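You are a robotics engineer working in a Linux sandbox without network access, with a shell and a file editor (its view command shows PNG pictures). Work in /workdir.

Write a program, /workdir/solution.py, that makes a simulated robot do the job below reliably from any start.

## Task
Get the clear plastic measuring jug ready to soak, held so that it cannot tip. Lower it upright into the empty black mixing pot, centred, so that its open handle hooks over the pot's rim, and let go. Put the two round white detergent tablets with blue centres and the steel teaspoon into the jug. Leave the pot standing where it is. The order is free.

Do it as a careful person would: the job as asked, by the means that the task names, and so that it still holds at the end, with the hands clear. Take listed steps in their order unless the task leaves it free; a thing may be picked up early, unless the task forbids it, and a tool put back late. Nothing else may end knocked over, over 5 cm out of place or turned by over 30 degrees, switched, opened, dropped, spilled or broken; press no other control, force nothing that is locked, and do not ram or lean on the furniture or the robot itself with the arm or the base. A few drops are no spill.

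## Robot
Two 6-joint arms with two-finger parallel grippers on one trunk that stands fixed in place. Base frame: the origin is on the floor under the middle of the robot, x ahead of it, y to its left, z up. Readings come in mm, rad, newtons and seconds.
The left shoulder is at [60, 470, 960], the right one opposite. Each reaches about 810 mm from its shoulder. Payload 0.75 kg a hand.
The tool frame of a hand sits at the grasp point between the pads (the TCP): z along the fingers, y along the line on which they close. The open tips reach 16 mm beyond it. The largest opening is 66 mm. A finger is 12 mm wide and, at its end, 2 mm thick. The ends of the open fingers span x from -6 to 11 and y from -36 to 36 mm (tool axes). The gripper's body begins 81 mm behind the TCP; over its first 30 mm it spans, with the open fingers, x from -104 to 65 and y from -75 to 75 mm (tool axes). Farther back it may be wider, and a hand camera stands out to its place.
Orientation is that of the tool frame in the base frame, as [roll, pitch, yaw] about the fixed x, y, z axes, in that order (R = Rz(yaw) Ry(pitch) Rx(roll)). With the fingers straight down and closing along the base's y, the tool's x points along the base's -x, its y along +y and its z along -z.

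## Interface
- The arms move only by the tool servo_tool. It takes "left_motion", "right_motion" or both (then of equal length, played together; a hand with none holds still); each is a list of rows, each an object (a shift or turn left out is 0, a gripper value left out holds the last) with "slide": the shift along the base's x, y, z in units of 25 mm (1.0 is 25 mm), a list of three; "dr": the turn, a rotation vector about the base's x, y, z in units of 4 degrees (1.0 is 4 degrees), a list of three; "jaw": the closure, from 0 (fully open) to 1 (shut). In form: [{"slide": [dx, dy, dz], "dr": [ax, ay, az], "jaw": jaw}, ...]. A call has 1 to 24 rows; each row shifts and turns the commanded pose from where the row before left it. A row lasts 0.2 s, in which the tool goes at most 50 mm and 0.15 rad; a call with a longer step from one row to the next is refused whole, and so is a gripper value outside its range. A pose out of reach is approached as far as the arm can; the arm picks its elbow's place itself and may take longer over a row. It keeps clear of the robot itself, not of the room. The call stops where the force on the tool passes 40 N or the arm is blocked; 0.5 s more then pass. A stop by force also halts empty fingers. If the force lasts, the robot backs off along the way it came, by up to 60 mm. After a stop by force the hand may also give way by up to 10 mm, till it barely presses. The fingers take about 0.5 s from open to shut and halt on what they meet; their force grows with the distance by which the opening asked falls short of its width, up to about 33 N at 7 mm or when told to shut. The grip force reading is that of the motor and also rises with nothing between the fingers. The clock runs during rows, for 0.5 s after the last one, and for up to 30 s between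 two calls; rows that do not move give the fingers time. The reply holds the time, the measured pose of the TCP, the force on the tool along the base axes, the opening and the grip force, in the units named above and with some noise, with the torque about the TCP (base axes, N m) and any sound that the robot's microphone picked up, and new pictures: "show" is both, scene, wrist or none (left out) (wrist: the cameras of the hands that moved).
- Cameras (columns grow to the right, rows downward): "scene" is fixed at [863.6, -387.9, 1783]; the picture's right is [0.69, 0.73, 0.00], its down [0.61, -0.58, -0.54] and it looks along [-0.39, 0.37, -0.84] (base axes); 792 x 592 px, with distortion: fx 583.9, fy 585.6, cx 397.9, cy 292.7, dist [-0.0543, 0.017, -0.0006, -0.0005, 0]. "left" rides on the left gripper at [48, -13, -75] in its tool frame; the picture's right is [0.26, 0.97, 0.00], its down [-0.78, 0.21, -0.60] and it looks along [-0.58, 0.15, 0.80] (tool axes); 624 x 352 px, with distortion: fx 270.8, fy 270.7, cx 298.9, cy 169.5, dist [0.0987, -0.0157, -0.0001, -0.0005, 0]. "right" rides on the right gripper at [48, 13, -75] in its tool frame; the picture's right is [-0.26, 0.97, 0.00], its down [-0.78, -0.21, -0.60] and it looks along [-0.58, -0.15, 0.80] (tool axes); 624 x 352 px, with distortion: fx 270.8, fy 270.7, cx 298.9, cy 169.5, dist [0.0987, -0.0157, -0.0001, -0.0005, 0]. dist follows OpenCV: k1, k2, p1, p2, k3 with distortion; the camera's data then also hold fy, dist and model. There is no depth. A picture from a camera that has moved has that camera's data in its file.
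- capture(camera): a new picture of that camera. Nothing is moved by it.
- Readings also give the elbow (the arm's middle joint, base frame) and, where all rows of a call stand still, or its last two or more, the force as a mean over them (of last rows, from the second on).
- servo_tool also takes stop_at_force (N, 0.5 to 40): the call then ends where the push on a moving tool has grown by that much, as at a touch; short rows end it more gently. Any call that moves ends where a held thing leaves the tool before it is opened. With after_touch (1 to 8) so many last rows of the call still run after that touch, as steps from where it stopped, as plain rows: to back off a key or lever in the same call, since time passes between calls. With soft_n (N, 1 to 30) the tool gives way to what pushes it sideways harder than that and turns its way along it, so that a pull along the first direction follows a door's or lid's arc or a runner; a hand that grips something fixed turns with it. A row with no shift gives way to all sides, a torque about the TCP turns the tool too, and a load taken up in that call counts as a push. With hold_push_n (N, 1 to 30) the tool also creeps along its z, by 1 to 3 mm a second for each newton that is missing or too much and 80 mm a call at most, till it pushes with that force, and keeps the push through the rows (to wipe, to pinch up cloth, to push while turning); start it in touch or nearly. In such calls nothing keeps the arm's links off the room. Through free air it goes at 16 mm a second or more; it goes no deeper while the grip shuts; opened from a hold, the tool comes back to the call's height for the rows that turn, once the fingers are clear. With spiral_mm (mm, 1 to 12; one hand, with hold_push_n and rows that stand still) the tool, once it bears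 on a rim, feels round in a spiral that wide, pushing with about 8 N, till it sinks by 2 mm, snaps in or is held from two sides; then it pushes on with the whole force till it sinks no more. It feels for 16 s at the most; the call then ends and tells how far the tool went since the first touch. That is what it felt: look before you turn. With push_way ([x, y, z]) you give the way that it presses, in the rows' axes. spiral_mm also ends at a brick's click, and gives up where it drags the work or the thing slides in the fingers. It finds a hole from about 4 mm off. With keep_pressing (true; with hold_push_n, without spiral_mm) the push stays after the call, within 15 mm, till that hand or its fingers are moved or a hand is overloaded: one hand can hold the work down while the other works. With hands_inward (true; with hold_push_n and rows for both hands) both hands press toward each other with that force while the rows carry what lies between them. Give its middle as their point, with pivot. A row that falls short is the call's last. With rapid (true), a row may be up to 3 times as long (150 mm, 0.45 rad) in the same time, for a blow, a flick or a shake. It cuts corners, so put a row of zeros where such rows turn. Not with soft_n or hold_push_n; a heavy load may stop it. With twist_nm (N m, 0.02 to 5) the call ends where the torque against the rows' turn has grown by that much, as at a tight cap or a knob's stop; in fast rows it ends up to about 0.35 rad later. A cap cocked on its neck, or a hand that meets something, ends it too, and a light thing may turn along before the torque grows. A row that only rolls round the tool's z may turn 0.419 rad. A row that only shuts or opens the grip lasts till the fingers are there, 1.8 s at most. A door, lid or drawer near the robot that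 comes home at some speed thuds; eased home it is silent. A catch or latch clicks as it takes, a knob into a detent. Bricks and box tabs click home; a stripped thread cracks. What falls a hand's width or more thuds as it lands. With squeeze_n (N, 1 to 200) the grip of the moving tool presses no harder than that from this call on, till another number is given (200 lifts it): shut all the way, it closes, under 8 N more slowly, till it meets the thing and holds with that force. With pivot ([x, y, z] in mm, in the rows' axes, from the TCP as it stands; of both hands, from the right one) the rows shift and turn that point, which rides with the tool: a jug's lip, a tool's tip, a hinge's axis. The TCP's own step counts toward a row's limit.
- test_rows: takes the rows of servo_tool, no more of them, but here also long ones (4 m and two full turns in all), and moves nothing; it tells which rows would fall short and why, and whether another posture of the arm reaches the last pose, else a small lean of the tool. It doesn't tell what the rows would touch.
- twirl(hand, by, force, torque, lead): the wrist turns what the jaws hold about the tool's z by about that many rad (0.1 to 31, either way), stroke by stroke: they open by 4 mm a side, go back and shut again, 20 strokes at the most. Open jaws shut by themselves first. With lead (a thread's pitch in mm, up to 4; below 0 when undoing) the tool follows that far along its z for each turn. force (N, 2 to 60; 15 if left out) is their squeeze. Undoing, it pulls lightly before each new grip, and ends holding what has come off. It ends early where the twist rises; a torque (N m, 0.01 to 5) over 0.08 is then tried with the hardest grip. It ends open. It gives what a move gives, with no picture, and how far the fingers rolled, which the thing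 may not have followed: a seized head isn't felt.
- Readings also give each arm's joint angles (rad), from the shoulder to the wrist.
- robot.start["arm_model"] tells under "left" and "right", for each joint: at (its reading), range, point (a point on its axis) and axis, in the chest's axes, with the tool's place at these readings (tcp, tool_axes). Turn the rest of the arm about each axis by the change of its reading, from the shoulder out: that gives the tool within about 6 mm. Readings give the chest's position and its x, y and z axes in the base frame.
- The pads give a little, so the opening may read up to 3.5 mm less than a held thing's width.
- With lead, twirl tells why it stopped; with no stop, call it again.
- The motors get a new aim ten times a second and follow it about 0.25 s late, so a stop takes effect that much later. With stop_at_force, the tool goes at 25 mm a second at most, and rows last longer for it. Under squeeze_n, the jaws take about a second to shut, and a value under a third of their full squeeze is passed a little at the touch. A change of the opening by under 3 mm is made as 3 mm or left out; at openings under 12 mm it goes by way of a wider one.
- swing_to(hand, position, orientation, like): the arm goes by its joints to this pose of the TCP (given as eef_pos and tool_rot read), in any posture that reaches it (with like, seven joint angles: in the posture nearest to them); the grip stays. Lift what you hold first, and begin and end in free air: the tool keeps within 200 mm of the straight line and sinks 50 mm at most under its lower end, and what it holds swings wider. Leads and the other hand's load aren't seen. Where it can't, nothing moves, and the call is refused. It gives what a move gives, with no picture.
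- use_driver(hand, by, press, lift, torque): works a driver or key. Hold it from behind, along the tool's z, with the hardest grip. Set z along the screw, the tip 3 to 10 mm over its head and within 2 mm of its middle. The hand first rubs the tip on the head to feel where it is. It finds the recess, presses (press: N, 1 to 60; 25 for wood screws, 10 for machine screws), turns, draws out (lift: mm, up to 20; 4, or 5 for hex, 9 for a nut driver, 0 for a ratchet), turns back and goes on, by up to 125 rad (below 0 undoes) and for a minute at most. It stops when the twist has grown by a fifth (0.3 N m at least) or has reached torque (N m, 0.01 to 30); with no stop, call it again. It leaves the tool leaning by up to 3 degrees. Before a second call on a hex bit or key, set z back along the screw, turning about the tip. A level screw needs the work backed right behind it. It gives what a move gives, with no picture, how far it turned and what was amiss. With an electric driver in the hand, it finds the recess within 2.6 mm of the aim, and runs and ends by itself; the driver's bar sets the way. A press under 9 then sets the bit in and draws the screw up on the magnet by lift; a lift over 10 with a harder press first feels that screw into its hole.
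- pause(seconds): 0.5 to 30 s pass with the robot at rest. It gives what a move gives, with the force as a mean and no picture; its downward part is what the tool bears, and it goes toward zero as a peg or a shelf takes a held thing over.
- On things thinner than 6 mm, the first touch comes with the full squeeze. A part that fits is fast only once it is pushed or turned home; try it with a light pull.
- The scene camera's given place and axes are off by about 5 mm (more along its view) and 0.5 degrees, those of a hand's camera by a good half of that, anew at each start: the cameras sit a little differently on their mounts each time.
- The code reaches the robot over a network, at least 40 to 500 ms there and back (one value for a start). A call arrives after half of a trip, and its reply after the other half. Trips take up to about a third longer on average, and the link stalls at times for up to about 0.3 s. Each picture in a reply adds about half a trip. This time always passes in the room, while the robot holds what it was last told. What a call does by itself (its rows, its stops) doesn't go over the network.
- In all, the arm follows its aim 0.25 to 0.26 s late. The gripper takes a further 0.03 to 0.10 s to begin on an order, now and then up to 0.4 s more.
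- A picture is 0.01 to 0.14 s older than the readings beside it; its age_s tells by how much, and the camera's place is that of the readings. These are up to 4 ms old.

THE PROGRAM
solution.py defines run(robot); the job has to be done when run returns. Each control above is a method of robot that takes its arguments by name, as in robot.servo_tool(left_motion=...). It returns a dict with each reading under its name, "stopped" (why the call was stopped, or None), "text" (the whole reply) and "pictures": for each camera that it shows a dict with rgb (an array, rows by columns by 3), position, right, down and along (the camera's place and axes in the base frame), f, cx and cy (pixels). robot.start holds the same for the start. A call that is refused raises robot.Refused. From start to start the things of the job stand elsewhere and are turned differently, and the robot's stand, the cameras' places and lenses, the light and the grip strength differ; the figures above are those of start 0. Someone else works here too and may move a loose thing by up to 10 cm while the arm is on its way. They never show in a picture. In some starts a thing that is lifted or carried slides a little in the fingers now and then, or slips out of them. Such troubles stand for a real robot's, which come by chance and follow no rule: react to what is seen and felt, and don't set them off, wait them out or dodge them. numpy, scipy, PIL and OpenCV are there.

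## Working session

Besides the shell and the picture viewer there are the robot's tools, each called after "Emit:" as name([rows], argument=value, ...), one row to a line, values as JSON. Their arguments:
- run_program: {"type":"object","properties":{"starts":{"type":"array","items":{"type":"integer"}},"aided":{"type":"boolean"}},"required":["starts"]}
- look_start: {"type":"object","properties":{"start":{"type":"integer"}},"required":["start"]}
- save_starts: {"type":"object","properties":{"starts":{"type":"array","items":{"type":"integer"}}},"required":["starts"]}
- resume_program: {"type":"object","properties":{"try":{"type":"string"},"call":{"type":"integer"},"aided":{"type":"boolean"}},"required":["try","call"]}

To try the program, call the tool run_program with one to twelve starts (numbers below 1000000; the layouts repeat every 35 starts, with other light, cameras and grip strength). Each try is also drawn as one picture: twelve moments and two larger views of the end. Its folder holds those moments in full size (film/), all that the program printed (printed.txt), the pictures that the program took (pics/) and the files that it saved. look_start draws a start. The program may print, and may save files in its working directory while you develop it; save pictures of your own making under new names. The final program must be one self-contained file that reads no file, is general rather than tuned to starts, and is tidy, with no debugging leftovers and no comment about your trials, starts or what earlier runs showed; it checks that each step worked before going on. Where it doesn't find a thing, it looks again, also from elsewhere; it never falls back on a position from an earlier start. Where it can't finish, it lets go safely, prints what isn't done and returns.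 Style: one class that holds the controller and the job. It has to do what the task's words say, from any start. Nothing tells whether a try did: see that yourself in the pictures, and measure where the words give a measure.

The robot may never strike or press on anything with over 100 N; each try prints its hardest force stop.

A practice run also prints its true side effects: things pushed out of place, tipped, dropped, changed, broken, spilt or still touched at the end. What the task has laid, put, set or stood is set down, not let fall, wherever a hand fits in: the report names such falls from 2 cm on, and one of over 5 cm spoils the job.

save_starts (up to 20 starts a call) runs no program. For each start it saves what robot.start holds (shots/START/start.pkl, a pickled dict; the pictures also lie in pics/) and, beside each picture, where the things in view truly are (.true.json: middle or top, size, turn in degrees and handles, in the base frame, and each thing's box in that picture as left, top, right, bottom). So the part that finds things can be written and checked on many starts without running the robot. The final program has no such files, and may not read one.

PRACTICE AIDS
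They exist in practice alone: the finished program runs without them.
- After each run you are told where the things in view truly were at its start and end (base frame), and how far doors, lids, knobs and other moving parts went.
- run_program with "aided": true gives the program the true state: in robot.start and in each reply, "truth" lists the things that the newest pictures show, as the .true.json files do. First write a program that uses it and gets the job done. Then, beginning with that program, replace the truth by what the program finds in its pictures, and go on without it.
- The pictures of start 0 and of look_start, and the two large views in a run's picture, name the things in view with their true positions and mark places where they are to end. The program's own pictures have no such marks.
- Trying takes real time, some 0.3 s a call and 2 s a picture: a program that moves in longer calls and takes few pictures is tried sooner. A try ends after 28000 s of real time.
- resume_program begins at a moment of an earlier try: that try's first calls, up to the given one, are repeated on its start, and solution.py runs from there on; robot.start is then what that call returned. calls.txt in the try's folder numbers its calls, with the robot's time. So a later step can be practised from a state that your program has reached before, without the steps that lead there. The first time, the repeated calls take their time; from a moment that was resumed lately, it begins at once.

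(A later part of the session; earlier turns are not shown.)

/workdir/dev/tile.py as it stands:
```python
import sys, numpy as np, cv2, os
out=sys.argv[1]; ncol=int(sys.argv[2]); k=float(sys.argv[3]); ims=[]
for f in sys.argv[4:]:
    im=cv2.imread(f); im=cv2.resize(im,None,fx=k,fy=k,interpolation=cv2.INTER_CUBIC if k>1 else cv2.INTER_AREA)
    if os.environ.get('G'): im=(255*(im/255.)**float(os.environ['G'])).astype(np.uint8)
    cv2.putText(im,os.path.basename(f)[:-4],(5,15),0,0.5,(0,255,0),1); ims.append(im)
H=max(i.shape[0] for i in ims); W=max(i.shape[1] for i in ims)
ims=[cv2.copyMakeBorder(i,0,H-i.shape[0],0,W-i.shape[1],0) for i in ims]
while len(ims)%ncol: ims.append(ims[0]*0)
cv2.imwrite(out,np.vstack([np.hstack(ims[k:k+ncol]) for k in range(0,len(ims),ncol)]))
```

```bash
cd /workdir; cat src/c_vision.py src/d_arm.py
```

```text
# ---------------------------------------------------------------- pictures

DIRECTIONS = 12
CLEAR = {'jug': 0.53, 'pot': 0.53, 'tablet': 0.6, 'spoon': 0.6}    # least quality of a new find
FAINT = {'jug': 0.45, 'pot': 0.47, 'tablet': 0.5, 'spoon': 0.44}   # and of a thing found again


def make_view(picture):
    """A picture with its camera; `free` marks the pixels that may be used."""
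    u, _, vt = np.linalg.svd(np.array([picture[k] for k in ('right', 'down', 'along')], float).T)
    rgb = np.asarray(picture['rgb'])
    light = np.log(rgb.astype(np.float32) + 40)
    free = np.zeros(rgb.shape[:2], np.uint8)
    free[4:-4, 4:-4] = 1
    return SimpleNamespace(
        eye=np.array(picture['position'], float), axes=u @ vt, free=free, bright=rgb.max(2) > 90,
        focal=np.array([picture['f'], picture.get('fy', picture['f'])], float),
        centre=np.array([picture['cx'], picture['cy']], float),
        radial=np.array(picture.get('dist', np.zeros(5)), float)[[0, 1, 4]],
        tones=np.dstack([light @ np.float32([0.3, 0.5, 0.2]), light[..., 2] - light[..., 0]]))


def find_edges(view):
    """Adds maps of how much each pixel is a step or a line, one map for each direction."""
    y, x = np.mgrid[-8:9, -8:9]
    energy = []
    for a in np.arange(DIRECTIONS) * np.pi / DIRECTIONS:
        along, across = x * np.cos(a) + y * np.sin(a), y * np.cos(a) - x * np.sin(a)
        bell = np.exp(-0.5 * (along / 2.8) ** 2 - 0.5 * (across / 1.1) ** 2)
        step, line = bell * across, bell * (across ** 2 - np.average(across ** 2, weights=bell))
        energy.append(sum(cv2.filter2D(view.tones, -1, np.float32(k / np.linalg.norm(k))) ** 2
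                          for k in (step, line)))
    energy = np.array(energy)
    lit = (view.free > 0) & view.bright
    plain = lit if lit.sum() > 2000 else view.free > 0
    grain = np.percentile(energy[:, plain][:, ::7], 30, axis=(0, 1))
    energy = energy @ np.float32(1 / (grain + 1e-6))
    view.edges = energy / (cv2.dilate(energy.max(0), np.ones((5, 5), np.uint8)) + 40) * view.free
    usual = cv2.blur(view.edges.mean(0), (11, 11))
    view.contrast = np.array([cv2.GaussianBlur(e, (0, 0), 1) - usual for e in view.edges]) * view.free
    return view


def project(view, points):
    x, y, depth = np.moveaxis((points - view.eye) @ view.axes, -1, 0)
    depth = np.maximum(depth, 1.0)
    r = np.minimum((x * x + y * y) / (depth * depth), 2.5)
    k1, k2, k3 = view.radial
    scale = (1 + r * (k1 + r * (k2 + r * k3))) / depth
    return np.stack([x * scale, y * scale], -1) * view.focal + view.centre


def pixels(view, uv):
    """Row and column of the nearest pixels."""
    rows, columns = view.free.shape
    return (np.clip(uv[..., 1] + 0.5, 0, rows - 1).astype(int),
            np.clip(uv[..., 0] + 0.5, 0, columns - 1).astype(int))


def hide(view, corners):
    """Leaves out the part of the picture that a convex body covers."""
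    share = np.linspace(0, 1, 8)[:, None, None, None]
    points = (corners[:, None] * share + corners * (1 - share)).reshape(-1, 3)
    points = points[(points - view.eye) @ view.axes[:, 2] > 8]
    if len(points):
        hull = cv2.convexHull(np.int32(np.clip(project(view, points), -9000, 9000)))
        cv2.fillConvexPoly(view.free, hull, 0)
        cv2.polylines(view.free, [hull], True, 0, 11)


def trace(view, outline, T):
    """The outline as the view sees it at T: points, normals in the picture, maps and weights."""
    middle, way, wide, thick, facing, weight = np.split(outline, [3, 6, 9, 12, 15], axis=1)
    eye = apply(inverse(T), view.eye)
    points = middle
    for _ in range(3):
        side = np.cross(way, unit(points - eye))
        a, b = dot(wide, side), dot(thick, side)
        points = middle + (wide * a + thick * b) / (np.hypot(a, b) + 1e-9)
    faces_us = dot(facing, unit(eye - points)) >= 0.1 * dot(facing, facing)
    crosswise = norm(np.cross(way, unit(eye - middle))) > np.where(norm(wide) > 20, 0.5, 0.3)
    run = unit(project(view, apply(T, points + way)) - project(view, apply(T, points)))
    layer = np.rint(heading(run) * DIRECTIONS / np.pi).astype(int) % DIRECTIONS
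    return apply(T, points), run[:, ::-1] * [-1, 1], layer, (weight * faces_us)[:, 0] * crosswise


def support(view, outline, T, nudges):
    """How well the picture's edges bear out the outline, for many poses near T."""
    points, _, layer, weight = trace(view, outline, T)
    moved = apply(nudged(shift(place(T)), nudges), points[weight > 0] - place(T))
    contrast = view.contrast[(layer[weight > 0], *pixels(view, project(view, moved)))]
    return contrast @ weight[weight > 0] / (weight.sum() + 1e-9)


def fit(views, outline, prior, spread, start):
    """Pulls an outline onto the edges. Gives its pose and the share of it that lies on edges."""
    T = start
    for reach in (2.5, 2, 2, 1.4, 1.4, 1, 1, 1, 1):
        stiffness = np.diag((spread + 1e-6) ** -2.0)
        pull = stiffness @ difference(prior, T)
        borne = seen = whole = 0.0
        for view in views:
            points, normal, layer, weight = trace(view, outline, T)
            uv = project(view, points)
            whole += weight.sum()
            weight = weight * view.free[pixels(view, uv)]
            seen += weight.sum()
            steps = np.linspace(-3, 3, 13 + 2 * int(4 * reach)) * reach
            u, v = np.float32(uv[:, None] + steps[:, None] * normal[:, None]).transpose(2, 0, 1)
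            rows, columns = view.free.shape
            strength = cv2.remap(view.edges.reshape(-1, columns), u,
                                 np.clip(v, 0, rows - 1) + np.float32(layer[:, None] * rows),
                                 cv2.INTER_LINEAR) ** 2 * np.exp(-0.5 * (steps / reach) ** 2)
            total = strength.sum(1) * (steps[1] - steps[0])
            weight = weight * total / (total + 0.25)
            borne += weight.sum()
            gap = strength @ steps / (strength.sum(1) + 1e-9)
            slope = np.hstack([10 * dot(project(view, points + 0.1 * e) - uv, normal)
                               for e in (X, Y, Z)])
            slope = np.c_[slope, np.cross(points - place(T), slope)]
            weighted = slope.T * weight / (2 * reach) ** 2
            stiffness, pull = stiffness + weighted @ slope, pull + 1.5 * weighted @ gap
        T = nudged(T, np.linalg.solve(stiffness, pull))
    return T, borne / max(seen, 0.35 * whole, 1e-9)


def track(views, outline, prior, spread):
    """The best fit near the prior pose; spread holds six standard deviations."""
    spread = np.array(spread, float)
    middle = shift(outline[:, :3].mean(0))
    outline = np.c_[outline[:, :3] - place(middle), outline[:, 3:]]
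    prior = prior @ middle
    draw = np.random.default_rng(0).normal
    nudges = draw(size=(5000, 6)) * spread
    for narrowing in (0.35, 0.15, 0.07, 0.03):
        merit = np.mean([support(view, outline, prior, nudges) for view in views], 0)
        merit -= 0.002 * norm(nudges / (spread + 1e-9)) ** 2
        best = nudges[np.argsort(-merit)[:40]]
        nudges = np.r_[best, np.repeat(best, 40, 0) + draw(size=(1600, 6)) * spread * narrowing]
    T, quality = max((fit(views, outline, prior, spread, nudged(prior, d))
                      for d in best[[0, 8, 30]]), key=lambda result: result[1])
    return T @ inverse(middle), quality


def peaks(score, count, apart):
    """Indices of the highest local maxima of a map."""
    top = np.argwhere(score == cv2.dilate(score, np.ones((apart, apart), np.uint8)))
    return top[np.argsort(-score[tuple(top.T)])[:count]]


def tall_spots(view, outline):
    """Likely poses on the bench for a tall round thing."""
    step, tile = 4, 20
    xs, ys = (np.arange(low, high, step * tile) + step * tile / 2 for low, high in WORKSPACE)
    offsets = (np.arange(tile) - tile / 2) * step
    nudges = np.c_[grid(offsets, offsets), np.zeros((tile * tile, 4))]
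    score = np.block([[support(view, outline, shift([x, y, BENCH]), nudges).reshape(tile, tile)
                       for y in ys] for x in xs])
    return [shift([*(np.min(WORKSPACE, 1) + step * index), BENCH]) for index in peaks(score, 4, 9)]


def flat_spots(view, name):
    """Likely poses for a tablet or the spoon, from small patches that stand out from the wood."""
    step = 2
    points = np.dstack(np.meshgrid(*(np.arange(low, high, step) for low, high in WORKSPACE),
                                   BENCH + (15 if name == 'tablet' else 7), indexing='ij'))
    where = pixels(view, project(view, points))
    free = view.free[where] > 0
    light, blue = np.moveaxis(cv2.GaussianBlur(view.tones, (0, 0), 0.7)[where], -1, 0)
    disc = cv2.getStructuringElement(cv2.MORPH_ELLIPSE, (29, 29))
    paler = cv2.morphologyEx(np.where(free, blue, blue.max()), cv2.MORPH_TOPHAT, disc) * free
    if name == 'tablet':
        return [shift([*points[i, j, :2], BENCH]) for i, j in peaks(cv2.GaussianBlur(paler, (0, 0), 5), 14, 11)]
    darker = cv2.morphologyEx(np.where(free, light, light.min()), cv2.MORPH_BLACKHAT, disc) * free
    wood = blue - paler < np.percentile(blue[free], 10) + 0.13 if free.any() else free
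    odd = np.clip(darker / 0.3 + paler / 0.15 - 0.2, 0, 1)
    bowl, handle = cv2.GaussianBlur(odd, (0, 0), 4), cv2.dilate(odd, np.ones((3, 3), np.uint8)) * wood
    spots = np.argwhere(bowl[::2, ::2] > 0.5) * 2
    turns = turn(Z, np.arange(0, 360, 4) * DEG)

    def mean(image, xs, ys):
        offsets = np.rint(apply(turns, grid(xs, ys, [0]))[..., :2] / step).astype(int) + 80
        padded = np.pad(image, 80)
        return sum(padded[spots[:, :1] + o[:, 0], spots[:, 1:] + o[:, 1]]
                   for o in offsets.swapaxes(0, 1)) / offsets.shape[1]

    along = np.arange(-110, -30, 12)
    merit = (np.minimum(mean(handle, along, [0]), mean(odd, [-12, 0, 12], [-7, 0, 7]))
             - mean(odd, along, [-14, 14]) - 0.3 * mean(odd, [-128, 33], [0]))
    score, yaw = np.zeros_like(odd), np.zeros(odd.shape, int)
    score[tuple(spots.T)], yaw[tuple(spots.T)] = merit.max(1), merit.argmax(1)
    return [shift([*points[i, j, :2], BENCH]) @ turns[yaw[i, j]] @ shift(-47 * X)
            for i, j in peaks(score, 4, 15) if score[i, j] > 0.25]


def looks_like(view, name, T, if_hidden=False):
    """Whether the colours at T suit the thing: white for a tablet, shiny grey for the spoon."""
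    def tones(points):
        where = pixels(view, project(view, apply(T, points)))
        return view.tones[where][view.free[where] > 0]

    c = circle(16)
    if name == 'tablet':
        inner, outer = tones(np.r_[12 * c, 15 * c] + 15 * Z), tones(34 * c)
    elif name == 'spoon':
        inner = tones(np.r_[c * [8, 5, 0], c * [16, 10, 0]] + [47, 0, 8])
        outer = tones(c * [90, 30, 0])
    else:
        return True
    if len(inner) < 12 or len(outer) < 3:
        return if_hidden
    paler = np.median(inner[:, 1]) - np.percentile(outer[:, 1], 25)
    if name == 'tablet':
        return paler > 0.12 and np.median(inner[:, 0]) > np.median(outer[:, 0]) + 0.05
    return 0.03 < paler < 0.28 and np.ptp(inner[:, 0]) > 0.35


def found(name, outline, T, quality):
    return SimpleNamespace(name=name, outline=outline, pose=T, quality=quality)


def clearest_first(things):
    return sorted((thing for thing in things if thing.quality > CLEAR[thing.name]),
                  key=lambda thing: -thing.quality)


def search(view, name):
    """The things of this name that are seen standing on the bench."""
    outline = OUTLINES[name]
    if name in ('jug', 'pot'):
        spots = tall_spots(view, ROUND_JUG if name == 'jug' else outline)
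    else:
        spots = flat_spots(view, name)
    yaws = {'jug': np.arange(0, 360, 6), 'spoon': np.arange(-6, 7, 2)}.get(name, np.zeros(1)) * DEG
    nudges = np.c_[grid(*[np.arange(-8, 9, 2)] * 2), np.zeros((81, 4))]
    spread = np.array([6, 6, 4, 0.01, 0.01, 0.03 * (name in HANDLED)])
    things = []
    for spot, outline in itertools.product(spots, [outline] + [PLAIN_TABLET] * (name == 'tablet')):
        poses = spot @ turn(Z, yaws)
        merit = np.array([support(view, outline, T, nudges) for T in poses])
        i, j = np.unravel_index(merit.argmax(), merit.shape)
        start = nudged(poses[i], nudges[j])
        T, quality = fit([view], outline, start, spread, start)
        if looks_like(view, name, T):
            things.append(found(name, outline, levelled(T), quality - 0.1 * (outline is PLAIN_TABLET)))
    return clearest_first(things)


def search_pot(view, pot, seat):
    """The jug, if it is seen in the pot: where it was let go, else however deep and straight."""
    points, _, _, weight = trace(view, pot_outline(16), pot)
    drawn = np.zeros_like(view.free)
    drawn[pixels(view, project(view, points[weight > 0]))] = 1
    free = view.free * (1 - cv2.dilate(drawn, np.ones((4, 4), np.uint8)))
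    view = SimpleNamespace(**{**vars(view), 'free': free, 'contrast': view.contrast * free})
    if seat is not None:
        outline = jug_outside(place(seat)[2])
        quality = track([view], outline, pot @ seat, [2, 2, 2, 0.01, 0.01, 0.03])[1]
        if quality > FAINT['jug']:
            return [found('jug', outline, pot @ seat, 1.0)]
    nudges = np.c_[grid(*[np.arange(-9, 10, 3)] * 3), np.zeros((343, 3))]
    things = []
    for height, askew in ((27, 0.03), (30, 0.1), (55, 0.12), (85, 0.12)):
        outline = jug_outside(height)
        poses = pot @ turn(Z, np.arange(0, 360, 6) * DEG) @ shift([4, 0, height])
        likeliest = max(poses, key=lambda T: support(view, outline, T, nudges).max())
        T, quality = track([view], outline, likeliest, [5, 5, 8, askew, askew, 0.06])
        base = place(inverse(pot) @ T)
        if norm(base[:2]) < 22 and base[2] > 14:
            things.append(found('jug', outline, T, quality - askew / 2))
    return clearest_first(things)


# ---------------------------------------------------------------- arm and hand

UPPER_ARM, FOREARM, HAND = 305.9, 300.0, 199.7
LIMB = 48.0                                  # half the thickness of the forearm
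REACH = 572.0                                # how far the wrist goes from the shoulder with ease
STRAIGHT = 0.85                              # with the elbow bent less, friction reads as a high force
LOWEST = np.array([-2.0, -1.5, 0.24, -2.6, 0.3, -3.0])
HIGHEST = np.array([2.0, 1.38, 2.7, 2.6, 2.16, 3.0])
SAG = np.array([0, -10, -10, 0, 6, 0]) / 1000        # how far the joints trail their aim at rest
FRICTION = np.array([2, 16, 7, 4, 5, 3]) / 1000      # and how much more when they move
TIP = np.array([3.3, 0, 16])                 # midway between the fingertips, in tool axes
RAIL = grid([-38, 0, 38], range(-75, 76, 25), [-81, -105])      # the two bars of the gripper's body
HOUSING = grid([-104, -82, -60], [-28, 0, 28], [-81, -120])


def attitude(azimuth, tilt, roll):
    """Fingers tilted from straight down toward the azimuth; at no roll the camera is beneath."""
    return turn(Z, azimuth) @ turn(Y, -np.asarray(tilt)) @ np.diag([-1.0, 1, -1, 1]) @ turn(Z, roll)


def to_joints(shoulder, T):
    """Swing, lift of the upper arm, bend of the elbow and the three angles of the wrist."""
    wrist = apply(T, -HAND * Z) - shoulder
    d = np.clip(norm(wrist), 50, UPPER_ARM + FOREARM - 1e-3)
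    lift = (np.arctan2(norm(wrist[..., :2]), wrist[..., 2])
            - np.arccos((UPPER_ARM ** 2 + d * d - FOREARM ** 2) / (2 * UPPER_ARM * d)))
    bend = np.arccos((d * d - UPPER_ARM ** 2 - FOREARM ** 2) / (2 * UPPER_ARM * FOREARM))
    M = turn(Y, -lift - bend) @ turn(Z, -heading(wrist)) @ T
    return np.stack([heading(wrist), lift, bend, heading(M[..., 2]), lean(M),
                     np.arctan2(M[..., 2, 1], -M[..., 2, 0])], -1)


def to_frames(shoulder, q):
    """Poses of the elbow and of the tool."""
    elbow = shift(shoulder) @ turn(Z, q[..., 0]) @ turn(Y, q[..., 1]) @ shift(UPPER_ARM * Z)
    wrist = elbow @ turn(Y, q[..., 2]) @ shift(FOREARM * Z)
    return elbow, wrist @ turn(Z, q[..., 3]) @ turn(Y, q[..., 4]) @ turn(Z, q[..., 5]) @ shift(HAND * Z)


def elbow_at(shoulder, T):
    return place(to_frames(shoulder, to_joints(shoulder, T))[0])


def slack(shoulder, T):
    """How far the joints are from their limits at T; below zero if it cannot be reached."""
    q = to_joints(shoulder, T)
    return np.minimum(q - LOWEST, HIGHEST - q).min(-1)


def pulled_in(shoulder, T, *like):
    """T, drawn level toward the shoulder till it is in easy reach, or in as easy as `like` is."""
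    reach = max([REACH] + [norm(apply(other, -HAND * Z) - shoulder) + 3 for other in like])
    wrist = apply(T, -HAND * Z) - shoulder
    level = wrist * [1, 1, 0]
    excess = norm(level) - np.sqrt(np.maximum(min(reach, 600) ** 2 - wrist[..., 2] ** 2, 1e4))
    return shift(-unit(level) * np.maximum(excess, 0)[..., None]) @ T


def finger_parts(opening):
    """Corners of the convex parts of both fingers, in tool axes."""
    blade = [[8, 0, 16], [-2, 0, 16], [8, 3, 16], [20, 26, -40], [-21, 5, -40], [-21, 26, -40],
             [-27, 6, -58], [22, 32, -56]]
    root = [[31, 4, -48], [27, 27, -50], [33, 4, -62], [28, 30, -62], [0, 6, -62], [0, 6, -48]]
    return [(part + opening / 2 * Y) * [1, side, 1] for part in (blade, root) for side in (-1, 1)]


def hand_points(opening):
    """Points spread over the fingers, the gripper's body and the camera, in tool axes."""
    z = np.linspace(16, -74, 13)
    x_low, x_high, y_low, y_high = (np.interp(-z, [-16, 40, 55], ends) for ends in (
        [-1.4, -22, -33], [8, 20, 33], [0, 5.7, 5], [3, 26, 32]))
    fingers = [np.c_[x, side * (y + opening / 2), z]
               for x in (x_low, x_high) for y in (y_low, y_high) for side in (-1, 1)]
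    return np.concatenate([*fingers, RAIL, HOUSING, grid([45, 65], [-32, 0, 32], [-66, -95]),
                           *(44 * circle(8) - back * Z for back in (130, 165, HAND))])


def rod_gap(points, a, b):
    """Distance of points from the line between a and b."""
    share = np.clip(dot(points - a, b - a) / dot(b - a, b - a), 0, 1)
    return norm(points - a - share * (b - a))


def drum_gap(points, foot, radius, height):
    """Distance of points from an upright drum; below zero inside it."""
    out, over = norm(points[..., :2] - foot[:2]) - radius, points[..., 2] - foot[2] - height
    return np.hypot(np.maximum(out, 0), np.maximum(over, 0)) + np.minimum(np.maximum(out, over), 0)


DRUMS = {                                    # x, radius and height of drums that hold each thing
    'pot': [(0, 79, POT_HEIGHT)],
    'jug': [(0, 60, JUG_HEIGHT), (-50, 22, JUG_HEIGHT), (82, 20, 138)],
    'tablet': [(0, 20, 17)],
    'spoon': [(55, 16, 11), (38, 15, 11), (10, 6, 13), (-15, 6, 10), (-40, 6, 6), (-63, 7, 6)],
}
BODIES = {                                   # points that stand for each thing when it is held
    'jug': np.r_[50 * circle(12), 56 * circle(8) + 90 * Z, HANDLE[::2] + 5 * X],
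    'tablet': np.r_[20 * circle(8), 20 * circle(8) + 16 * Z],
    'spoon': np.r_[spoon_middle(np.linspace(-70, 70, 11)), [[47, 15, 8], [47, -15, 8]]],
}
OPENING = {'jug': 40.0, 'tablet': 64.0, 'spoon': 26.0}       # of the fingers as they come down
HELD_OPENING = {'jug': (1.0, 12), 'tablet': (12, 44), 'spoon': (0.5, 16)}


def rim_grasps():
    """Tool poses, in the jug's frame, that pinch its wall with the camera on top."""
    angle, side, tilt = grid([a for a in range(0, 360, 6) if abs(a - 180) > 38], [-1, 1],
                             range(24, 58, 3)).T
    tilt, depth = tilt * DEG, 13.0
    ahead = np.minimum(0.375 * (depth + 4.7 * np.sin(tilt)) * np.tan(tilt + 20 * DEG), 19)
    tip = np.stack([-ahead ** 2 / 232, side * ahead, 0 * ahead - depth], -1)
    return (turn(Z, angle * DEG) @ shift([58.5, 0, JUG_HEIGHT]) @ turn(Y, 3.8 * DEG) @ shift(tip)
            @ attitude(side * np.pi / 2, tilt, np.pi) @ shift(-TIP))


def tablet_grasps():
    azimuth, tilt, roll = grid(range(0, 360, 10), range(0, 56, 3), [0, 180]).T * DEG
    return shift(6 * Z) @ attitude(azimuth, tilt, roll) @ shift(-TIP)


def spoon_grasps():
    """Tool poses that pinch the spoon's neck by its edges, with the fingertips on the bench."""
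    cant, azimuth, tilt, roll = grid(range(-45, 46, 3), [0, 180], range(0, 46, 5), [0, 180]).T * DEG
    R = turn(X, cant) @ attitude(azimuth, tilt, roll)
    neck = spoon_middle(np.where(azimuth == 0, -12 + 20 * np.abs(cant), 6))
    lowest = apply(R, grid([-4.7, 4.7], [-6, 6], [0]))[..., 2].min(-1)
    bite = (neck[:, 2] + lowest) / -R[:, 2, 2]
    return shift(neck) @ R @ shift(bite[:, None] * Z - TIP)


def mouth_floor(points, margin=11):
    """The lowest height that points may take when they are lowered into or beside the jug."""
    r = norm(points[..., :2]) + margin
    return np.where(r < 57, np.maximum(36, (r - 48) * JUG_HEIGHT / 9),
                    np.where(r < 103 + 2 * margin, JUG_HEIGHT + margin, 20))


def shortfall(value, wanted):
    return np.maximum(wanted - value, 0)


def strain(shoulder, *poses):
    """The cost of taking all these poses; 1000 or more if one is out of reach."""
    q = np.array([to_joints(shoulder, T) for T in poses])
    room, bend = np.minimum(q - LOWEST, HIGHEST - q).min((0, -1)), q[..., 2].min(0)
    return (300 * shortfall(room, 0.35) ** 2 + 1000 * (room < 0.02)
            + 300 * shortfall(bend, STRAIGHT) ** 2 + 500 * shortfall(bend, 0.58))


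GRASPS = {'jug': rim_grasps(), 'tablet': tablet_grasps(), 'spoon': spoon_grasps()}
```

```bash
cd /workdir; cat dev/debug.py dev/lg.sh dev/build.sh; ls runs/020_start66 | head -30; ls runs/020_start66/pics | head -5
```

```text
# ======== DEV ONLY
import time as _time, os as _os, pickle as _pickle, traceback as _tb
np.set_printoptions(precision=1, suppress=True, linewidth=200)
_S = SimpleNamespace(n=0, job=None, depth=0, calls=0, pics=0, last=None)
_LOG = open('log.txt', 'w')
def _p(T):
    r = Rotation.from_matrix(T[:3, :3]).as_euler('xyz', degrees=True)
    return f'[{T[0,3]:.1f} {T[1,3]:.1f} {T[2,3]:.1f} | {r[0]:.1f} {r[1]:.1f} {r[2]:.1f}]'
def _log(*a):
    t = _S.job.reading['t'] if _S.job and 't' in _S.job.reading else 0
    print(f'{t:6.1f} c{_S.calls:<3d}' + '  ' * _S.depth, *a, flush=True, file=_LOG)
_make_view = make_view
def make_view(picture):
    v = _make_view(picture); v.rgb = np.asarray(picture['rgb']); v.no = _S.calls; v.drawn = None
    return v
def _draw(v, outline, T, col):
    k = 2
    if v.drawn is None:
        im = (255 * (v.rgb[..., ::-1] / 255.) ** 0.7).astype(np.uint8); im[v.free == 0] //= 2
        v.drawn = cv2.resize(im, None, fx=k, fy=k, interpolation=cv2.INTER_CUBIC)
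    P, _, _, w = trace(v, outline, T)
    for a, b in project(v, P[w > 0]):
        if abs(a) < 4000 and abs(b) < 4000:
            cv2.circle(v.drawn, (int((a + .5) * k * 16 - 8), int((b + .5) * k * 16 - 8)), 22, col, -1, cv2.LINE_AA, 4)
    cv2.imwrite(f'd{v.no:03d}.jpg', v.drawn)
_track = track
def track(views, outline, prior, spread, *a, **k):
    T, q = _track(views, outline, prior, spread, *a, **k)
    name = next((n for n, o in OUTLINES.items() if o is outline), f'o{len(outline)}')
    d = difference(T, prior)
    _log(f'track {name} d{views[0].no:03d} q={q:.2f} {_p(T)} moved {d[:3]} {d[3:]/DEG}')
    for v in views:
        _draw(v, outline, prior, (0, 0, 255)); _draw(v, outline, T, (0, 255, 0))
    _S.n += 1
    _pickle.dump(([{k: getattr(v, k) for k in ('eye', 'axes', 'free', 'rgb', 'focal', 'centre', 'radial')} for v in views], name, outline, prior, spread, T, q), open(f't{views[0].no:03d}_{_S.n}_{name}.pkl', 'wb')) if _KEEP else None
    return T, q
_KEEP = True
class _Spy:
    def __init__(s, robot): s.r = robot; s.start = robot.start; s.Refused = robot.Refused
    def __getattr__(s, n):
        f = getattr(s.r, n)
        def g(*a, **k):
            _S.calls += 1
            r = f(*a, **k)
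            if r.get('stopped'): _log('STOPPED', r['stopped'])
            odd = [l for l in r.get('text', '').split('\n') if l.strip() and not l.startswith(('t:', 'left_', 'right_', 'chest', 'truth', 'left joints allow', 'right joints allow', 'stops so far', 'stopped in'))]
            if odd and n != 'capture': _log('TEXT', str(odd)[:300])
            if 'truth' in r: _S.last = r['truth']
            return r
        return g
def _truth():
    if _S.last is None: return
    ts = _S.last['things'] if isinstance(_S.last, dict) else _S.last
    _log('   TRUTH', '; '.join(f"{t['name'].split()[-1]} {np.array(t['centre'])} yaw {t.get('yaw')} {({k: v for k, v in t.items() if 'tilt' in k or 'tip' in k})}" for t in ts if 'centre' in t and any(n in t['name'] for n in OUTLINES)))
    _S.last = None
def _wrap(name, after=None):
    f = getattr(SoakJob, name)
    def g(self, *a, **k):
        _S.job = self
        _log('>', name, *[getattr(x, 'side', None) or getattr(x, 'name', None) or (_p(x) if getattr(x, 'shape', 0) == (4, 4) else x if isinstance(x, (int, float, str, dict)) else '') for x in a])
        _S.depth += 1; t0 = _time.process_time()
        try:
            r = f(self, *a, **k)
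            if after: after(self, r, *a)
            return r
        finally:
            _S.depth -= 1
    setattr(SoakJob, name, g)
def _arrived(self, r, arm, goal, *a):
    d = difference(self.tool(arm), goal)
    _log(f'at {d[:3]} {d[3:]/DEG} lag {arm.lag*1000} F {np.array(self.reading[arm.side+"_force"])} w {self.opening(arm)}')
_AFTER = dict(glide=_arrived, travel=_arrived, feel_down=_arrived,
    set_fingers=lambda s, r, arm, *a: _log('width', s.opening(arm), 'grip', s.reading[arm.side + '_grasp_force']),
    survey=lambda s, r, *a: [_log(t.name, _p(t.pose)) for t in s.things] + [_log('seat', s.seat is not None and _p(s.seat))],
    look=lambda s, r, *a: _truth(),
    jug_from_pot=lambda s, r, *a: _log('=> jug in pot', _p(r)))
for _n in ('glide travel feel_down set_fingers survey look go_and_look size_up close_in grip let_go rise put_back make_safe plan_carry '
           'post_watcher jug_from_pot lower_jug seat_jug plan_loading pick_up put_in_jug look_into_jug look_at_load').split():
    if hasattr(SoakJob, _n): _wrap(_n, _AFTER.get(_n))
_print = print
def print(*a, **k):
    _print(*a, **k)
    if 'file' not in k: _log('PRINT', *a)
def run(robot):
    SoakJob(_Spy(robot)).run()
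    _log('end; cpu', _time.process_time())
#!/bin/sh
# lg.sh run from to [width] [truth pattern]: compact log; truth lines keep only things matching the pattern
awk -v a=$2 -v b=$3 '{c=substr($2,2)+0} c>=a && c<=b' /workdir/runs/$1/log.txt | grep -v "TEXT ..stop\|> look$\|> look left\|> look right\|> look \|> plan_\|> set_fingers" | python3 -c "
import sys,re
pat=sys.argv[1]; last=None
for l in sys.stdin:
    l=re.sub(r' +',' ',l.rstrip()); l=re.sub(r'lag \[[^]]*\]','',l)
    if 'TRUTH' in l:
        h,t=l.split('TRUTH '); t='; '.join(x for x in t.split('; ') if re.search(pat,x)); t=re.sub(r\"\{'tilt': (\d+)\}\",r't\1',t)
        if t==last: continue
        last=t; l=h+'TRUTH '+t
    print(l[:int(sys.argv[2])])
" "${5:-jug|pot}" ${4:-170}
#!/bin/sh
cd /workdir; cat src/[a-e]_*.py > solution.py; [ "$1" = final ] || cat dev/debug.py >> solution.py; python3 -c "import ast;ast.parse(open('solution.py').read())"
calls.txt
d000.jpg
d005.jpg
d007.jpg
d009.jpg
d017.jpg
d018.jpg
d022.jpg
d023.jpg
d025.jpg
d026.jpg
d028.jpg
d029.jpg
d032.jpg
d033.jpg
d045.jpg
d046.jpg
d049.jpg
d050.jpg
d053.jpg
d056.jpg
d059.jpg
d061.jpg
d063.jpg
d070.jpg
d073.jpg
d076.jpg
d078.jpg
d081.jpg
d088.jpg
000_left.json
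000_left.png
000_right.json
000_right.png
000_scene.json
```

```bash
cd /workdir; sh dev/lg.sh 020_start66 53 100 190 tablet; cat runs/020_start66/printed.txt | head -20; ls runs/020_start66 | grep -v "^[dt][0-9]"
```

```text
 82.5 c53 TRUTH tablet [608. -57. 868.] yaw 45.0 t0; tablet [542. -76. 868.] yaw 2.0 t0
 82.5 c53 track o106 d053 q=0.73 [408.7 -8.4 883.4 | -1.4 0.1 79.2] moved [0.7 0.2 0.3] [ 0. -0. 0.5]
 82.5 c53 pot [405.3 -11.6 859.2 | 0.0 0.0 0.0]
 82.5 c53 jug [407.9 -8.6 883.1 | -1.3 0.2 78.7]
 82.5 c53 tablet [606.1 -55.6 859.8 | 0.0 0.0 0.0]
 82.5 c53 tablet [540.0 -75.8 859.9 | 0.0 0.0 0.0]
 82.5 c53 spoon [574.2 -211.5 859.6 | 0.0 0.0 22.5]
 82.5 c53 seat [2.6 3.0 23.9 | -1.3 0.2 78.7]
 82.5 c53 > look_into_jug right
 82.5 c53 > go_and_look right 200 [297.6 -470.8 1164.5 | -179.6 0.7 -179.8]
 89.5 c54 width 66.0 grip 0.1
 89.5 c54 > travel right [386.6 -28.4 1137.5 | 157.2 -33.8 120.3]
 93.3 c55 at [ 0.5 1. -7.3] [-1.8 0.7 -0.2]  F [-13.7 -16. -9.7] w 66.0
 93.3 c56 track o146 d056 q=0.78 [397.6 -14.5 866.4 | 0.5 0.9 0.0] moved [-7.8 -3. 7.1] [ 0.5 0.9 -0. ]
 93.3 c56 > pick_up right tablet [-2.1 -11.9 17.0 | 180.0 -36.0 80.0]
 93.3 c56 > size_up right tablet [-2.1 -11.9 17.0 | 180.0 -36.0 80.0]
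 93.3 c56 > go_and_look right 220 [532.2 -91.8 884.0 | 180.0 -36.0 80.0]
 95.1 c57 width 66.0 grip 0.1
 95.1 c57 > travel right [545.5 -125.0 999.5 | 180.0 -48.0 84.4]
 97.8 c58 at [ 0.5 -0.8 -3.2] [-0.4 -0. -0.7]  F [1.9 1.8 6.1] w 66.0
 97.8 c59 track tablet d059 q=0.85 [536.6 -80.8 872.9 | 0.7 -0.0 -0.0] moved [ 2.3 -0.9 5.9] [ 0.7 -0. -0. ]
 97.8 c59 > close_in right tablet [-2.0 -11.3 17.6 | -180.0 -33.0 80.0] 60 26
 97.8 c59 > travel right [528.9 -125.1 940.3 | -179.8 -33.7 79.9]
 102.2 c60 at [-0.5 -0.9 -1.7] [-0.5 0.2 0.2]  F [5.1 2.1 5.5] w 66.0
 102.2 c61 track tablet d061 q=0.85 [538.3 -79.5 872.8 | 0.6 0.1 -0.0] moved [ 1.7 1.3 -0.1] [-0.1 0.1 -0. ]
 102.2 c61 > glide right [533.9 -105.1 912.0 | -179.7 -33.6 79.8] 12 2.5
 104.5 c62 at [-1. -0.7 -0.5] [-0.1 0.4 -0.3]  F [-18.6 -12.2 1.3] w 66.0
 104.5 c63 track tablet d063 q=0.84 [538.6 -79.3 871.8 | 0.6 0.2 -0.0] moved [ 0.3 0.2 -1. ] [-0. 0. 0.]
 106.2 c64 width 66.0 grip 0.1
 106.2 c64 > glide right [536.6 -90.8 889.3 | -179.6 -33.6 79.8] 6 2.5
 108.3 c65 at [-0.4 0.2 -0. ] [ 0. 0. -0.2]  F [-18.2 -11.8 2. ] w 66.0
 108.3 c65 > grip right tablet [-2.0 -11.3 17.6 | -180.0 -33.0 80.0]
 111.3 c66 width 0.0 grip 10.5
 111.3 c66 PRINT Trouble: the tablet is not in the fingers
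 111.3 c66 > make_safe
 111.3 c66 > let_go right
 113.4 c67 width 15.0 grip 0.0
 113.4 c67 > rise right 70
 115.7 c68 > travel right [300.0 -469.9 1159.9 | 180.0 0.0 180.0]
 119.9 c69 at [-2.9 3. 4.8] [ 1.1 -2.5 1.4]  F [11.2 0.8 9.3] w 15.0
 119.9 c69 > survey {}
 119.9 c70 TRUTH tablet [608. -57. 868.] yaw 45.0 t0; tablet [542. -64. 868.] yaw 19.0 t0
 119.9 c70 track o106 d070 q=0.73 [408.6 -8.4 883.5 | -1.3 0.1 79.1] moved [0.7 0.3 0.3] [ 0. -0. 0.4]
 119.9 c70 pot [405.3 -11.6 859.3 | 0.0 0.0 0.0]
 119.9 c70 jug [407.9 -8.6 883.2 | -1.3 0.2 78.7]
 119.9 c70 tablet [606.1 -55.6 859.8 | 0.0 0.0 0.0]
 119.9 c70 tablet [540.0 -63.5 859.7 | 0.0 0.0 0.0]
 119.9 c70 spoon [574.2 -211.5 859.6 | 0.0 0.0 22.5]
 119.9 c70 seat [2.6 3.0 23.9 | -1.3 0.2 78.7]
 119.9 c70 > look_into_jug right
 119.9 c70 > go_and_look right 200 [297.1 -466.9 1164.7 | 178.9 2.5 -178.6]
 127.9 c71 width 66.0 grip 0.0
 127.9 c71 > travel right [386.6 -28.4 1137.6 | 157.2 -33.8 120.3]
 131.7 c72 at [ 0. 0.7 -3.6] [-1.3 0.2 -0. ]  F [-14.1 -15.1 -10.7] w 66.0
 131.7 c73 track o146 d073 q=0.79 [397.4 -14.2 866.6 | 0.4 1.1 0.0] moved [-8. -2.7 7.3] [ 0.4 1.1 -0. ]
 131.7 c73 > pick_up right tablet [-5.2 -4.3 20.9 | 180.0 36.0 -140.0]
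 131.7 c73 > size_up right tablet [-5.2 -4.3 20.9 | 180.0 36.0 -140.0]
 131.7 c73 > go_and_look right 220 [595.5 -63.6 887.9 | -180.0 36.0 -140.0]
 133.4 c74 width 66.0 grip 0.0
 133.4 c74 > travel right [529.6 -112.7 973.8 | 140.0 0.0 172.2]
 137.2 c75 at [ 0. -2.1 -1.6] [ 0.6 -0.3 -0.7]  F [3.7 2.4 6. ] w 66.0
 137.2 c76 track tablet d076 q=0.82 [599.6 -63.8 865.2 | 0.2 0.0 0.0] moved [-1.1 -4.5 -1.9] [ 0.2 0. -0. ]
 137.2 c76 > close_in right tablet [-4.6 -3.8 21.2 | -180.0 33.0 -140.0] 60 26
 137.2 c76 > travel right [570.0 -88.9 936.6 | 179.8 33.1 -140.1]
 143.0 c77 at [-0.5 -0.7 -3.4] [ 0.5 -0.1 -0. ]  F [-18. -12.9 -0.4] w 66.0
 143.0 c78 track tablet d078 q=0.83 [600.6 -65.9 864.4 | 0.5 0.1 0.0] moved [ 1. -2.1 -0.8] [0.3 0.1 0. ]
 143.0 c78 > glide right [585.3 -79.2 907.3 | 179.5 33.3 -140.3] 12 2.5
 146.2 c80 at [-0.3 -0. -0.6] [-0. 0. 0.2]  F [-22.4 -15.1 -0.7] w 66.0
 146.2 c81 track tablet d081 q=0.84 [601.4 -65.2 864.3 | 0.6 0.1 0.0] moved [ 0.8 0.7 -0.1] [ 0.1 -0. -0. ]
 148.0 c82 width 66.0 grip 0.1
 148.0 c82 > glide right [596.9 -69.3 885.5 | 179.4 33.4 -140.3] 6 2.5
 150.0 c83 at [ 0.3 -1.9 -0.7] [-0. 0.1 -0.2]  F [-24.3 -17.7 -0.7] w 66.0
 150.0 c83 > grip right tablet [-4.6 -3.8 21.2 | -180.0 33.0 -140.0]
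 152.9 c84 width 0.0 grip 11.6
 152.9 c84 PRINT Trouble: the tablet is not in the fingers
 152.9 c84 > make_safe
 152.9 c84 > let_go right
 155.0 c85 width 15.0 grip 0.1
 155.0 c85 > rise right 70
 157.2 c86 > travel right [300.0 -469.9 1159.9 | 180.0 0.0 180.0]
 161.5 c87 at [-3.9 -0.1 13. ] [ 0. -2. -0.]  F [12.2 1.4 9.4] w 15.0
 161.5 c87 > survey {}
 161.5 c88 TRUTH tablet [619. -48. 868.] yaw 40.0 t0; tablet [542. -64. 868.] yaw 19.0 t0
 161.5 c88 track o106 d088 q=0.73 [408.7 -8.4 883.5 | -1.3 0.1 79.2] moved [0.7 0.2 0.3] [ 0. -0. 0.5]
 161.5 c88 pot [405.4 -11.6 859.3 | 0.0 0.0 0.0]
 161.5 c88 jug [407.9 -8.6 883.1 | -1.3 0.2 78.7]
 161.5 c88 tablet [540.0 -63.5 859.7 | 0.0 0.0 0.0]
 161.5 c88 tablet [616.9 -46.8 860.1 | 0.0 0.0 -0.0]
 161.5 c88 spoon [574.1 -211.5 859.7 | 0.0 0.0 22.5]
 161.5 c88 seat [2.6 3.0 23.9 | -1.3 0.2 78.7]
 161.5 c88 > look_into_jug right
 161.5 c88 > go_and_look right 200 [296.1 -470.0 1172.9 | 180.0 2.0 180.0]
 166.3 c89 width 66.0 grip 0.1
 166.3 c89 > travel right [386.6 -28.4 1137.6 | 157.2 -33.8 120.3]
 170.1 c90 at [ 0.3 0.4 -3.1] [-1.4 0.6 -0.3]  F [-14.9 -15.5 -11.3] w 66.0
 170.1 c91 track o146 d091 q=0.79 [397.3 -14.9 866.6 | 0.3 1.1 0.0] moved [-8.1 -3.4 7.3] [ 0.3 1.1 -0. ]
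 170.1 c91 > pick_up right spoon [-12.7 0.5 18.1 | -176.5 30.0 -178.3]
 170.1 c91 > size_up right spoon [-12.7 0.5 18.1 | -176.5 30.0 -178.3]
 170.1 c91 > go_and_look right 220 [556.6 -220.0 885.1 | -176.5 30.0 -155.7]
 172.0 c92 width 66.0 grip 0.1
 172.0 c92 > travel right [495.8 -219.6 980.5 | 166.1 7.9 175.5]
 175.7 c93 at [-2.4 -0. -6.4] [0.4 0.1 0.4]  F [6. 4. 5.7] w 66.0
 175.7 c94 track spoon d094 q=0.73 [569.8 -216.4 864.7 | -0.2 0.2 22.3] moved [ 1.3 -0.8 -2.3] [-0.3 0.1 -0.3]
 175.7 c94 > close_in right spoon [-12.7 0.5 18.1 | -176.5 30.0 -178.3] 60 26
 175.7 c94 > travel right [529.3 -229.2 934.9 | -176.3 29.7 -155.9]
 179.1 c95 at [-0.4 -1. -1.8] [-0. 0.2 -0.4]  F [17.4 10.8 -1.2] w 66.0
 179.1 c96 track spoon d096 q=0.76 [571.6 -217.2 863.2 | -0.4 -0.1 22.2] moved [ 1.7 -0.8 -1.5] [-0.1 -0.3 -0. ]
 179.1 c96 > glide right [547.0 -225.1 903.8 | -176.0 30.0 -155.8] 12 2.5
 182.4 c98 at [ 0.3 -0.8 0.9] [ 0.2 -0.2 -0.2]  F [-12.2 -7.9 1.7] w 66.0
 182.4 c99 track spoon d099 q=0.76 [572.2 -216.7 863.6 | -0.4 -0.1 22.2] moved [0.6 0.5 0.3] [ 0. -0.1 -0.1]
 184.3 c100 width 26.1 grip 0.0
 184.3 c100 > glide right [555.3 -222.3 890.3 | -176.0 30.1 -155.9] 5 2
Trouble: the tablet is not in the fingers
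Trouble: the tablet is not in the fingers
Trouble: the tablet is not in the fingers
Trouble: the tablet is not in the fingers
Trouble: the tablet is not in the fingers
Trouble: the tablet is not in the fingers
Trouble: the tablet is not in the fingers
Trouble: the tablet is not in the fingers
Done: the jug stands in the pot, with both tablets and the teaspoon in it.
calls.txt
film
film.png
log.txt
pics
printed.txt
solution.py
```

```bash
cd /workdir; sh dev/lg.sh 020_start66 120 330 170 tablet | grep "grip\|width [0-9.]* grip 1\|TRUTH\|PRINT\|track tablet" | cut -c1-150 | head -90; python3 dev/tile.py /tmp/t.png 2 0.6 runs/020_start66/d063.jpg runs/020_start66/d081.jpg
```

```text
 221.1 c124 width 20.7 grip 0.0
 224.0 c126 width 65.4 grip 0.0
 225.9 c128 TRUTH tablet [619. -48. 868.] yaw 40.0 t0; tablet [542. -64. 868.] yaw 19.0 t0
 231.1 c129 width 65.4 grip 0.0
 233.8 c131 track tablet d131 q=0.84 [536.4 -68.4 872.2 | 0.6 -0.0 -0.0] moved [ 1.8 -2.8 6.7] [ 0.6 -0. 0. ]
 237.9 c133 track tablet d133 q=0.84 [538.7 -68.4 872.4 | 0.6 0.0 -0.0] moved [ 2.3 -0. 0.2] [-0. 0.1 -0. ]
 240.3 c135 track tablet d135 q=0.84 [539.2 -68.0 871.7 | 0.6 0.1 -0.0] moved [ 0.5 0.4 -0.7] [-0. 0. 0.]
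 242.0 c136 width 65.4 grip 0.0
 244.1 c137 > grip right tablet [-0.0 -12.6 16.4 | 180.0 -39.0 90.0]
 247.1 c138 width 0.0 grip 20.0
 247.1 c138 PRINT Trouble: the tablet is not in the fingers
 248.8 c139 width 15.0 grip 0.0
 255.3 c142 TRUTH tablet [619. -48. 868.] yaw 40.0 t0; tablet [552. -57. 868.] yaw 25.0 t0
 262.9 c143 width 65.7 grip 0.0
 268.5 c146 width 65.7 grip 0.0
 272.2 c148 track tablet d148 q=0.83 [610.5 -55.1 864.6 | 0.4 0.2 0.0] moved [-1.4 -4.7 -2.6] [0.4 0.2 0. ]
 277.7 c150 track tablet d150 q=0.82 [611.9 -57.2 863.6 | 0.6 0.1 0.0] moved [ 1.5 -2.2 -1. ] [ 0.2 -0. 0. ]
 281.7 c154 track tablet d154 q=0.83 [612.6 -56.6 863.5 | 0.7 0.0 0.0] moved [ 0.7 0.6 -0.2] [ 0.1 -0.1 0. ]
 283.4 c155 width 65.7 grip 0.0
 285.5 c156 > grip right tablet [-5.2 -4.3 20.9 | 180.0 36.0 -140.0]
 288.4 c157 width 0.0 grip 7.4
 288.4 c157 PRINT Trouble: the tablet is not in the fingers
 290.5 c158 width 15.0 grip 0.1
 297.2 c161 TRUTH tablet [630. -41. 868.] yaw 65.0 t0; tablet [552. -57. 868.] yaw 25.0 t0
 304.8 c162 width 66.0 grip 0.0
 310.5 c165 width 66.0 grip 0.0
 314.2 c167 track tablet d167 q=0.82 [621.2 -48.8 865.0 | 0.2 0.1 0.0] moved [-1.1 -5. -2.2] [ 0.2 0.1 -0. ]
 320.1 c169 track tablet d169 q=0.82 [623.4 -50.9 863.2 | 0.8 0.1 0.0] moved [ 2.1 -2.1 -1.7] [0.6 0. 0. ]
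 323.3 c172 track tablet d172 q=0.82 [624.1 -50.6 862.5 | 1.1 0.0 0.0] moved [ 0.7 0.3 -0.7] [ 0.3 -0.1 -0. ]
 325.0 c173 width 66.0 grip 0.1
 327.1 c174 > grip right tablet [-5.3 -6.3 20.1 | -180.0 42.0 -130.0]
 329.9 c175 width 0.0 grip 2.6
 329.9 c175 PRINT Trouble: the tablet is not in the fingers
 332.0 c176 width 15.0 grip 0.0
 338.7 c179 TRUTH tablet [639. -31. 868.] yaw 53.0 t0; tablet [552. -57. 868.] yaw 25.0 t0
 346.5 c180 width 65.7 grip 0.1
 352.1 c183 width 65.7 grip 0.0
 357.0 c185 track tablet d185 q=0.81 [632.1 -40.2 864.3 | 0.5 0.2 0.0] moved [ 0.2 -7.1 -3. ] [0.5 0.2 0. ]
 365.2 c187 track tablet d187 q=0.84 [634.1 -34.3 870.1 | 0.6 0.1 0.0] moved [2. 5.9 5.8] [ 0.1 -0.1 -0. ]
 367.5 c189 track tablet d189 q=0.84 [634.4 -34.2 869.2 | 0.5 0.2 0.0] moved [ 0.3 0.1 -0.9] [-0. 0.1 -0. ]
 369.2 c190 width 65.7 grip 0.1
 371.3 c191 > grip right tablet [-8.5 -10.1 15.7 | 180.0 -42.0 50.0]
 374.1 c192 width 0.0 grip 12.8
 374.1 c192 PRINT Trouble: the tablet is not in the fingers
 375.6 c193 width 15.0 grip 0.0
 383.1 c196 TRUTH tablet [650. -13. 868.] yaw 88.0 t0; tablet [552. -57. 868.] yaw 25.0 t0
 390.2 c197 width 65.7 grip 0.0
 395.9 c200 width 65.7 grip 0.0
 399.0 c202 track tablet d202 q=0.84 [651.0 -9.6 860.2 | 0.4 -1.2 -0.0] moved [-1.7 5.2 0.6] [ 0.4 -1.2 -0. ]
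 406.7 c204 track tablet d204 q=0.80 [646.1 -13.0 862.0 | -0.5 -3.3 0.0] moved [-4.9 -3.4 1.8] [-0.9 -2.1 -0. ]
 409.0 c206 track tablet d206 q=0.80 [646.0 -13.7 862.0 | -0.6 -3.9 0.0] moved [-0.1 -0.7 -0.1] [-0.1 -0.6 0. ]
 410.7 c207 width 65.7 grip 0.0
 413.2 c208 > grip left tablet [-7.1 8.4 18.1 | 180.0 54.0 130.0]
 415.5 c209 width 38.7 grip 15.1
 417.2 c211 TRUTH tablet [649. -13. 890.] yaw 88.0 t1; tablet [552. -57. 868.] yaw 25.0 t0
 417.2 c211 track tablet d211 q=0.78 [644.3 -14.5 884.6 | -0.3 -5.3 0.1] moved [-0.4 0.2 -0.2] [-0.1 -2. -0. ]
 423.4 c213 TRUTH tablet [ 419. -14. 1072.] yaw 73.0 t22; tablet [552. -57. 868.] yaw 25.0 t0
 423.4 c213 track tablet d213 q=0.77 [414.3 -12.9 1066.7 | 15.3 10.2 -15.6] moved [-0.4 0.7 0.3] [1.6 1. 0.1]
 430.5 c217 width 46.2 grip 0.1
 433.6 c219 width 66.0 grip 0.1
 439.1 c221 TRUTH tablet [419. -38. 905.] yaw -10.0 t121; tablet [552. -57. 868.] yaw 25.0 t0
 452.8 c224 width 66.0 grip 0.2
 458.6 c227 width 66.0 grip 0.0
 467.4 c230 track tablet d230 q=0.84 [552.8 -63.5 869.9 | 0.5 0.1 0.0] moved [ 8.2 -3.3 3. ] [ 0.5 0.1 -0. ]
 473.8 c232 track tablet d232 q=0.82 [549.5 -66.6 865.2 | 1.4 0.4 0.0] moved [-3.4 -3.1 -4.7] [0.9 0.3 0. ]
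 477.9 c236 track tablet d236 q=0.81 [550.3 -66.5 864.4 | 1.7 0.5 0.0] moved [ 0.8 0.1 -0.8] [0.3 0.1 0. ]
 479.7 c237 width 66.0 grip 0.1
 482.6 c239 > grip right tablet [-1.6 -8.8 19.6 | -180.0 45.0 -100.0]
 485.6 c240 width 0.0 grip 14.9
 485.6 c240 PRINT Trouble: the tablet is not in the fingers
 487.7 c241 width 15.0 grip 0.1
 494.2 c244 TRUTH tablet [419. -38. 905.] yaw -10.0 t121; tablet [555. -41. 868.] yaw 41.0 t0
 502.4 c245 width 65.7 grip 0.0
 508.0 c248 width 65.7 grip 0.1
 515.0 c251 track tablet d251 q=0.82 [555.0 -49.4 865.5 | 1.0 0.3 0.0] moved [ 7.4 -5.7 -1.9] [1. 0.3 0. ]
 519.5 c253 track tablet d253 q=0.81 [554.5 -50.8 864.2 | 1.8 0.6 0.0] moved [-0.5 -1.4 -1.3] [0.8 0.3 0. ]
 521.8 c255 track tablet d255 q=0.79 [555.0 -50.4 864.4 | 2.1 0.7 0.0] moved [0.5 0.4 0.1] [0.3 0.2 0. ]
 523.5 c256 width 65.7 grip 0.1
 525.6 c257 > grip right tablet [-0.0 -9.7 19.2 | 180.0 48.0 -90.0]
 528.5 c258 width 0.0 grip 17.5
 528.5 c258 PRINT Trouble: the tablet is not in the fingers
 530.6 c259 width 15.0 grip 0.0
 537.3 c262 TRUTH tablet [419. -38. 905.] yaw -10.0 t121; tablet [557. -26. 868.] yaw 22.0 t0
 544.8 c263 width 65.7 grip 0.0
 550.4 c266 width 65.7 grip 0.1
 557.4 c269 track tablet d269 q=0.80 [557.7 -35.3 865.7 | 1.3 0.4 0.0] moved [ 7.7 -5.8 -1.3] [1.3 0.4 0. ]
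 561.7 c271 track tablet d271 q=0.82 [557.2 -36.6 864.1 | 1.9 0.7 0.0] moved [-0.5 -1.3 -1.6] [ 0.5 0.3 -0. ]
 564.0 c273 track tablet d273 q=0.80 [557.7 -36.5 864.1 | 2.1 0.8 0.0] moved [0.5 0.1 0. ] [0.2 0.1 0. ]
 565.7 c274 width 65.7 grip 0.1
 567.7 c275 > grip right tablet [-0.0 -9.7 19.2 | 180.0 48.0 -90.0]
```

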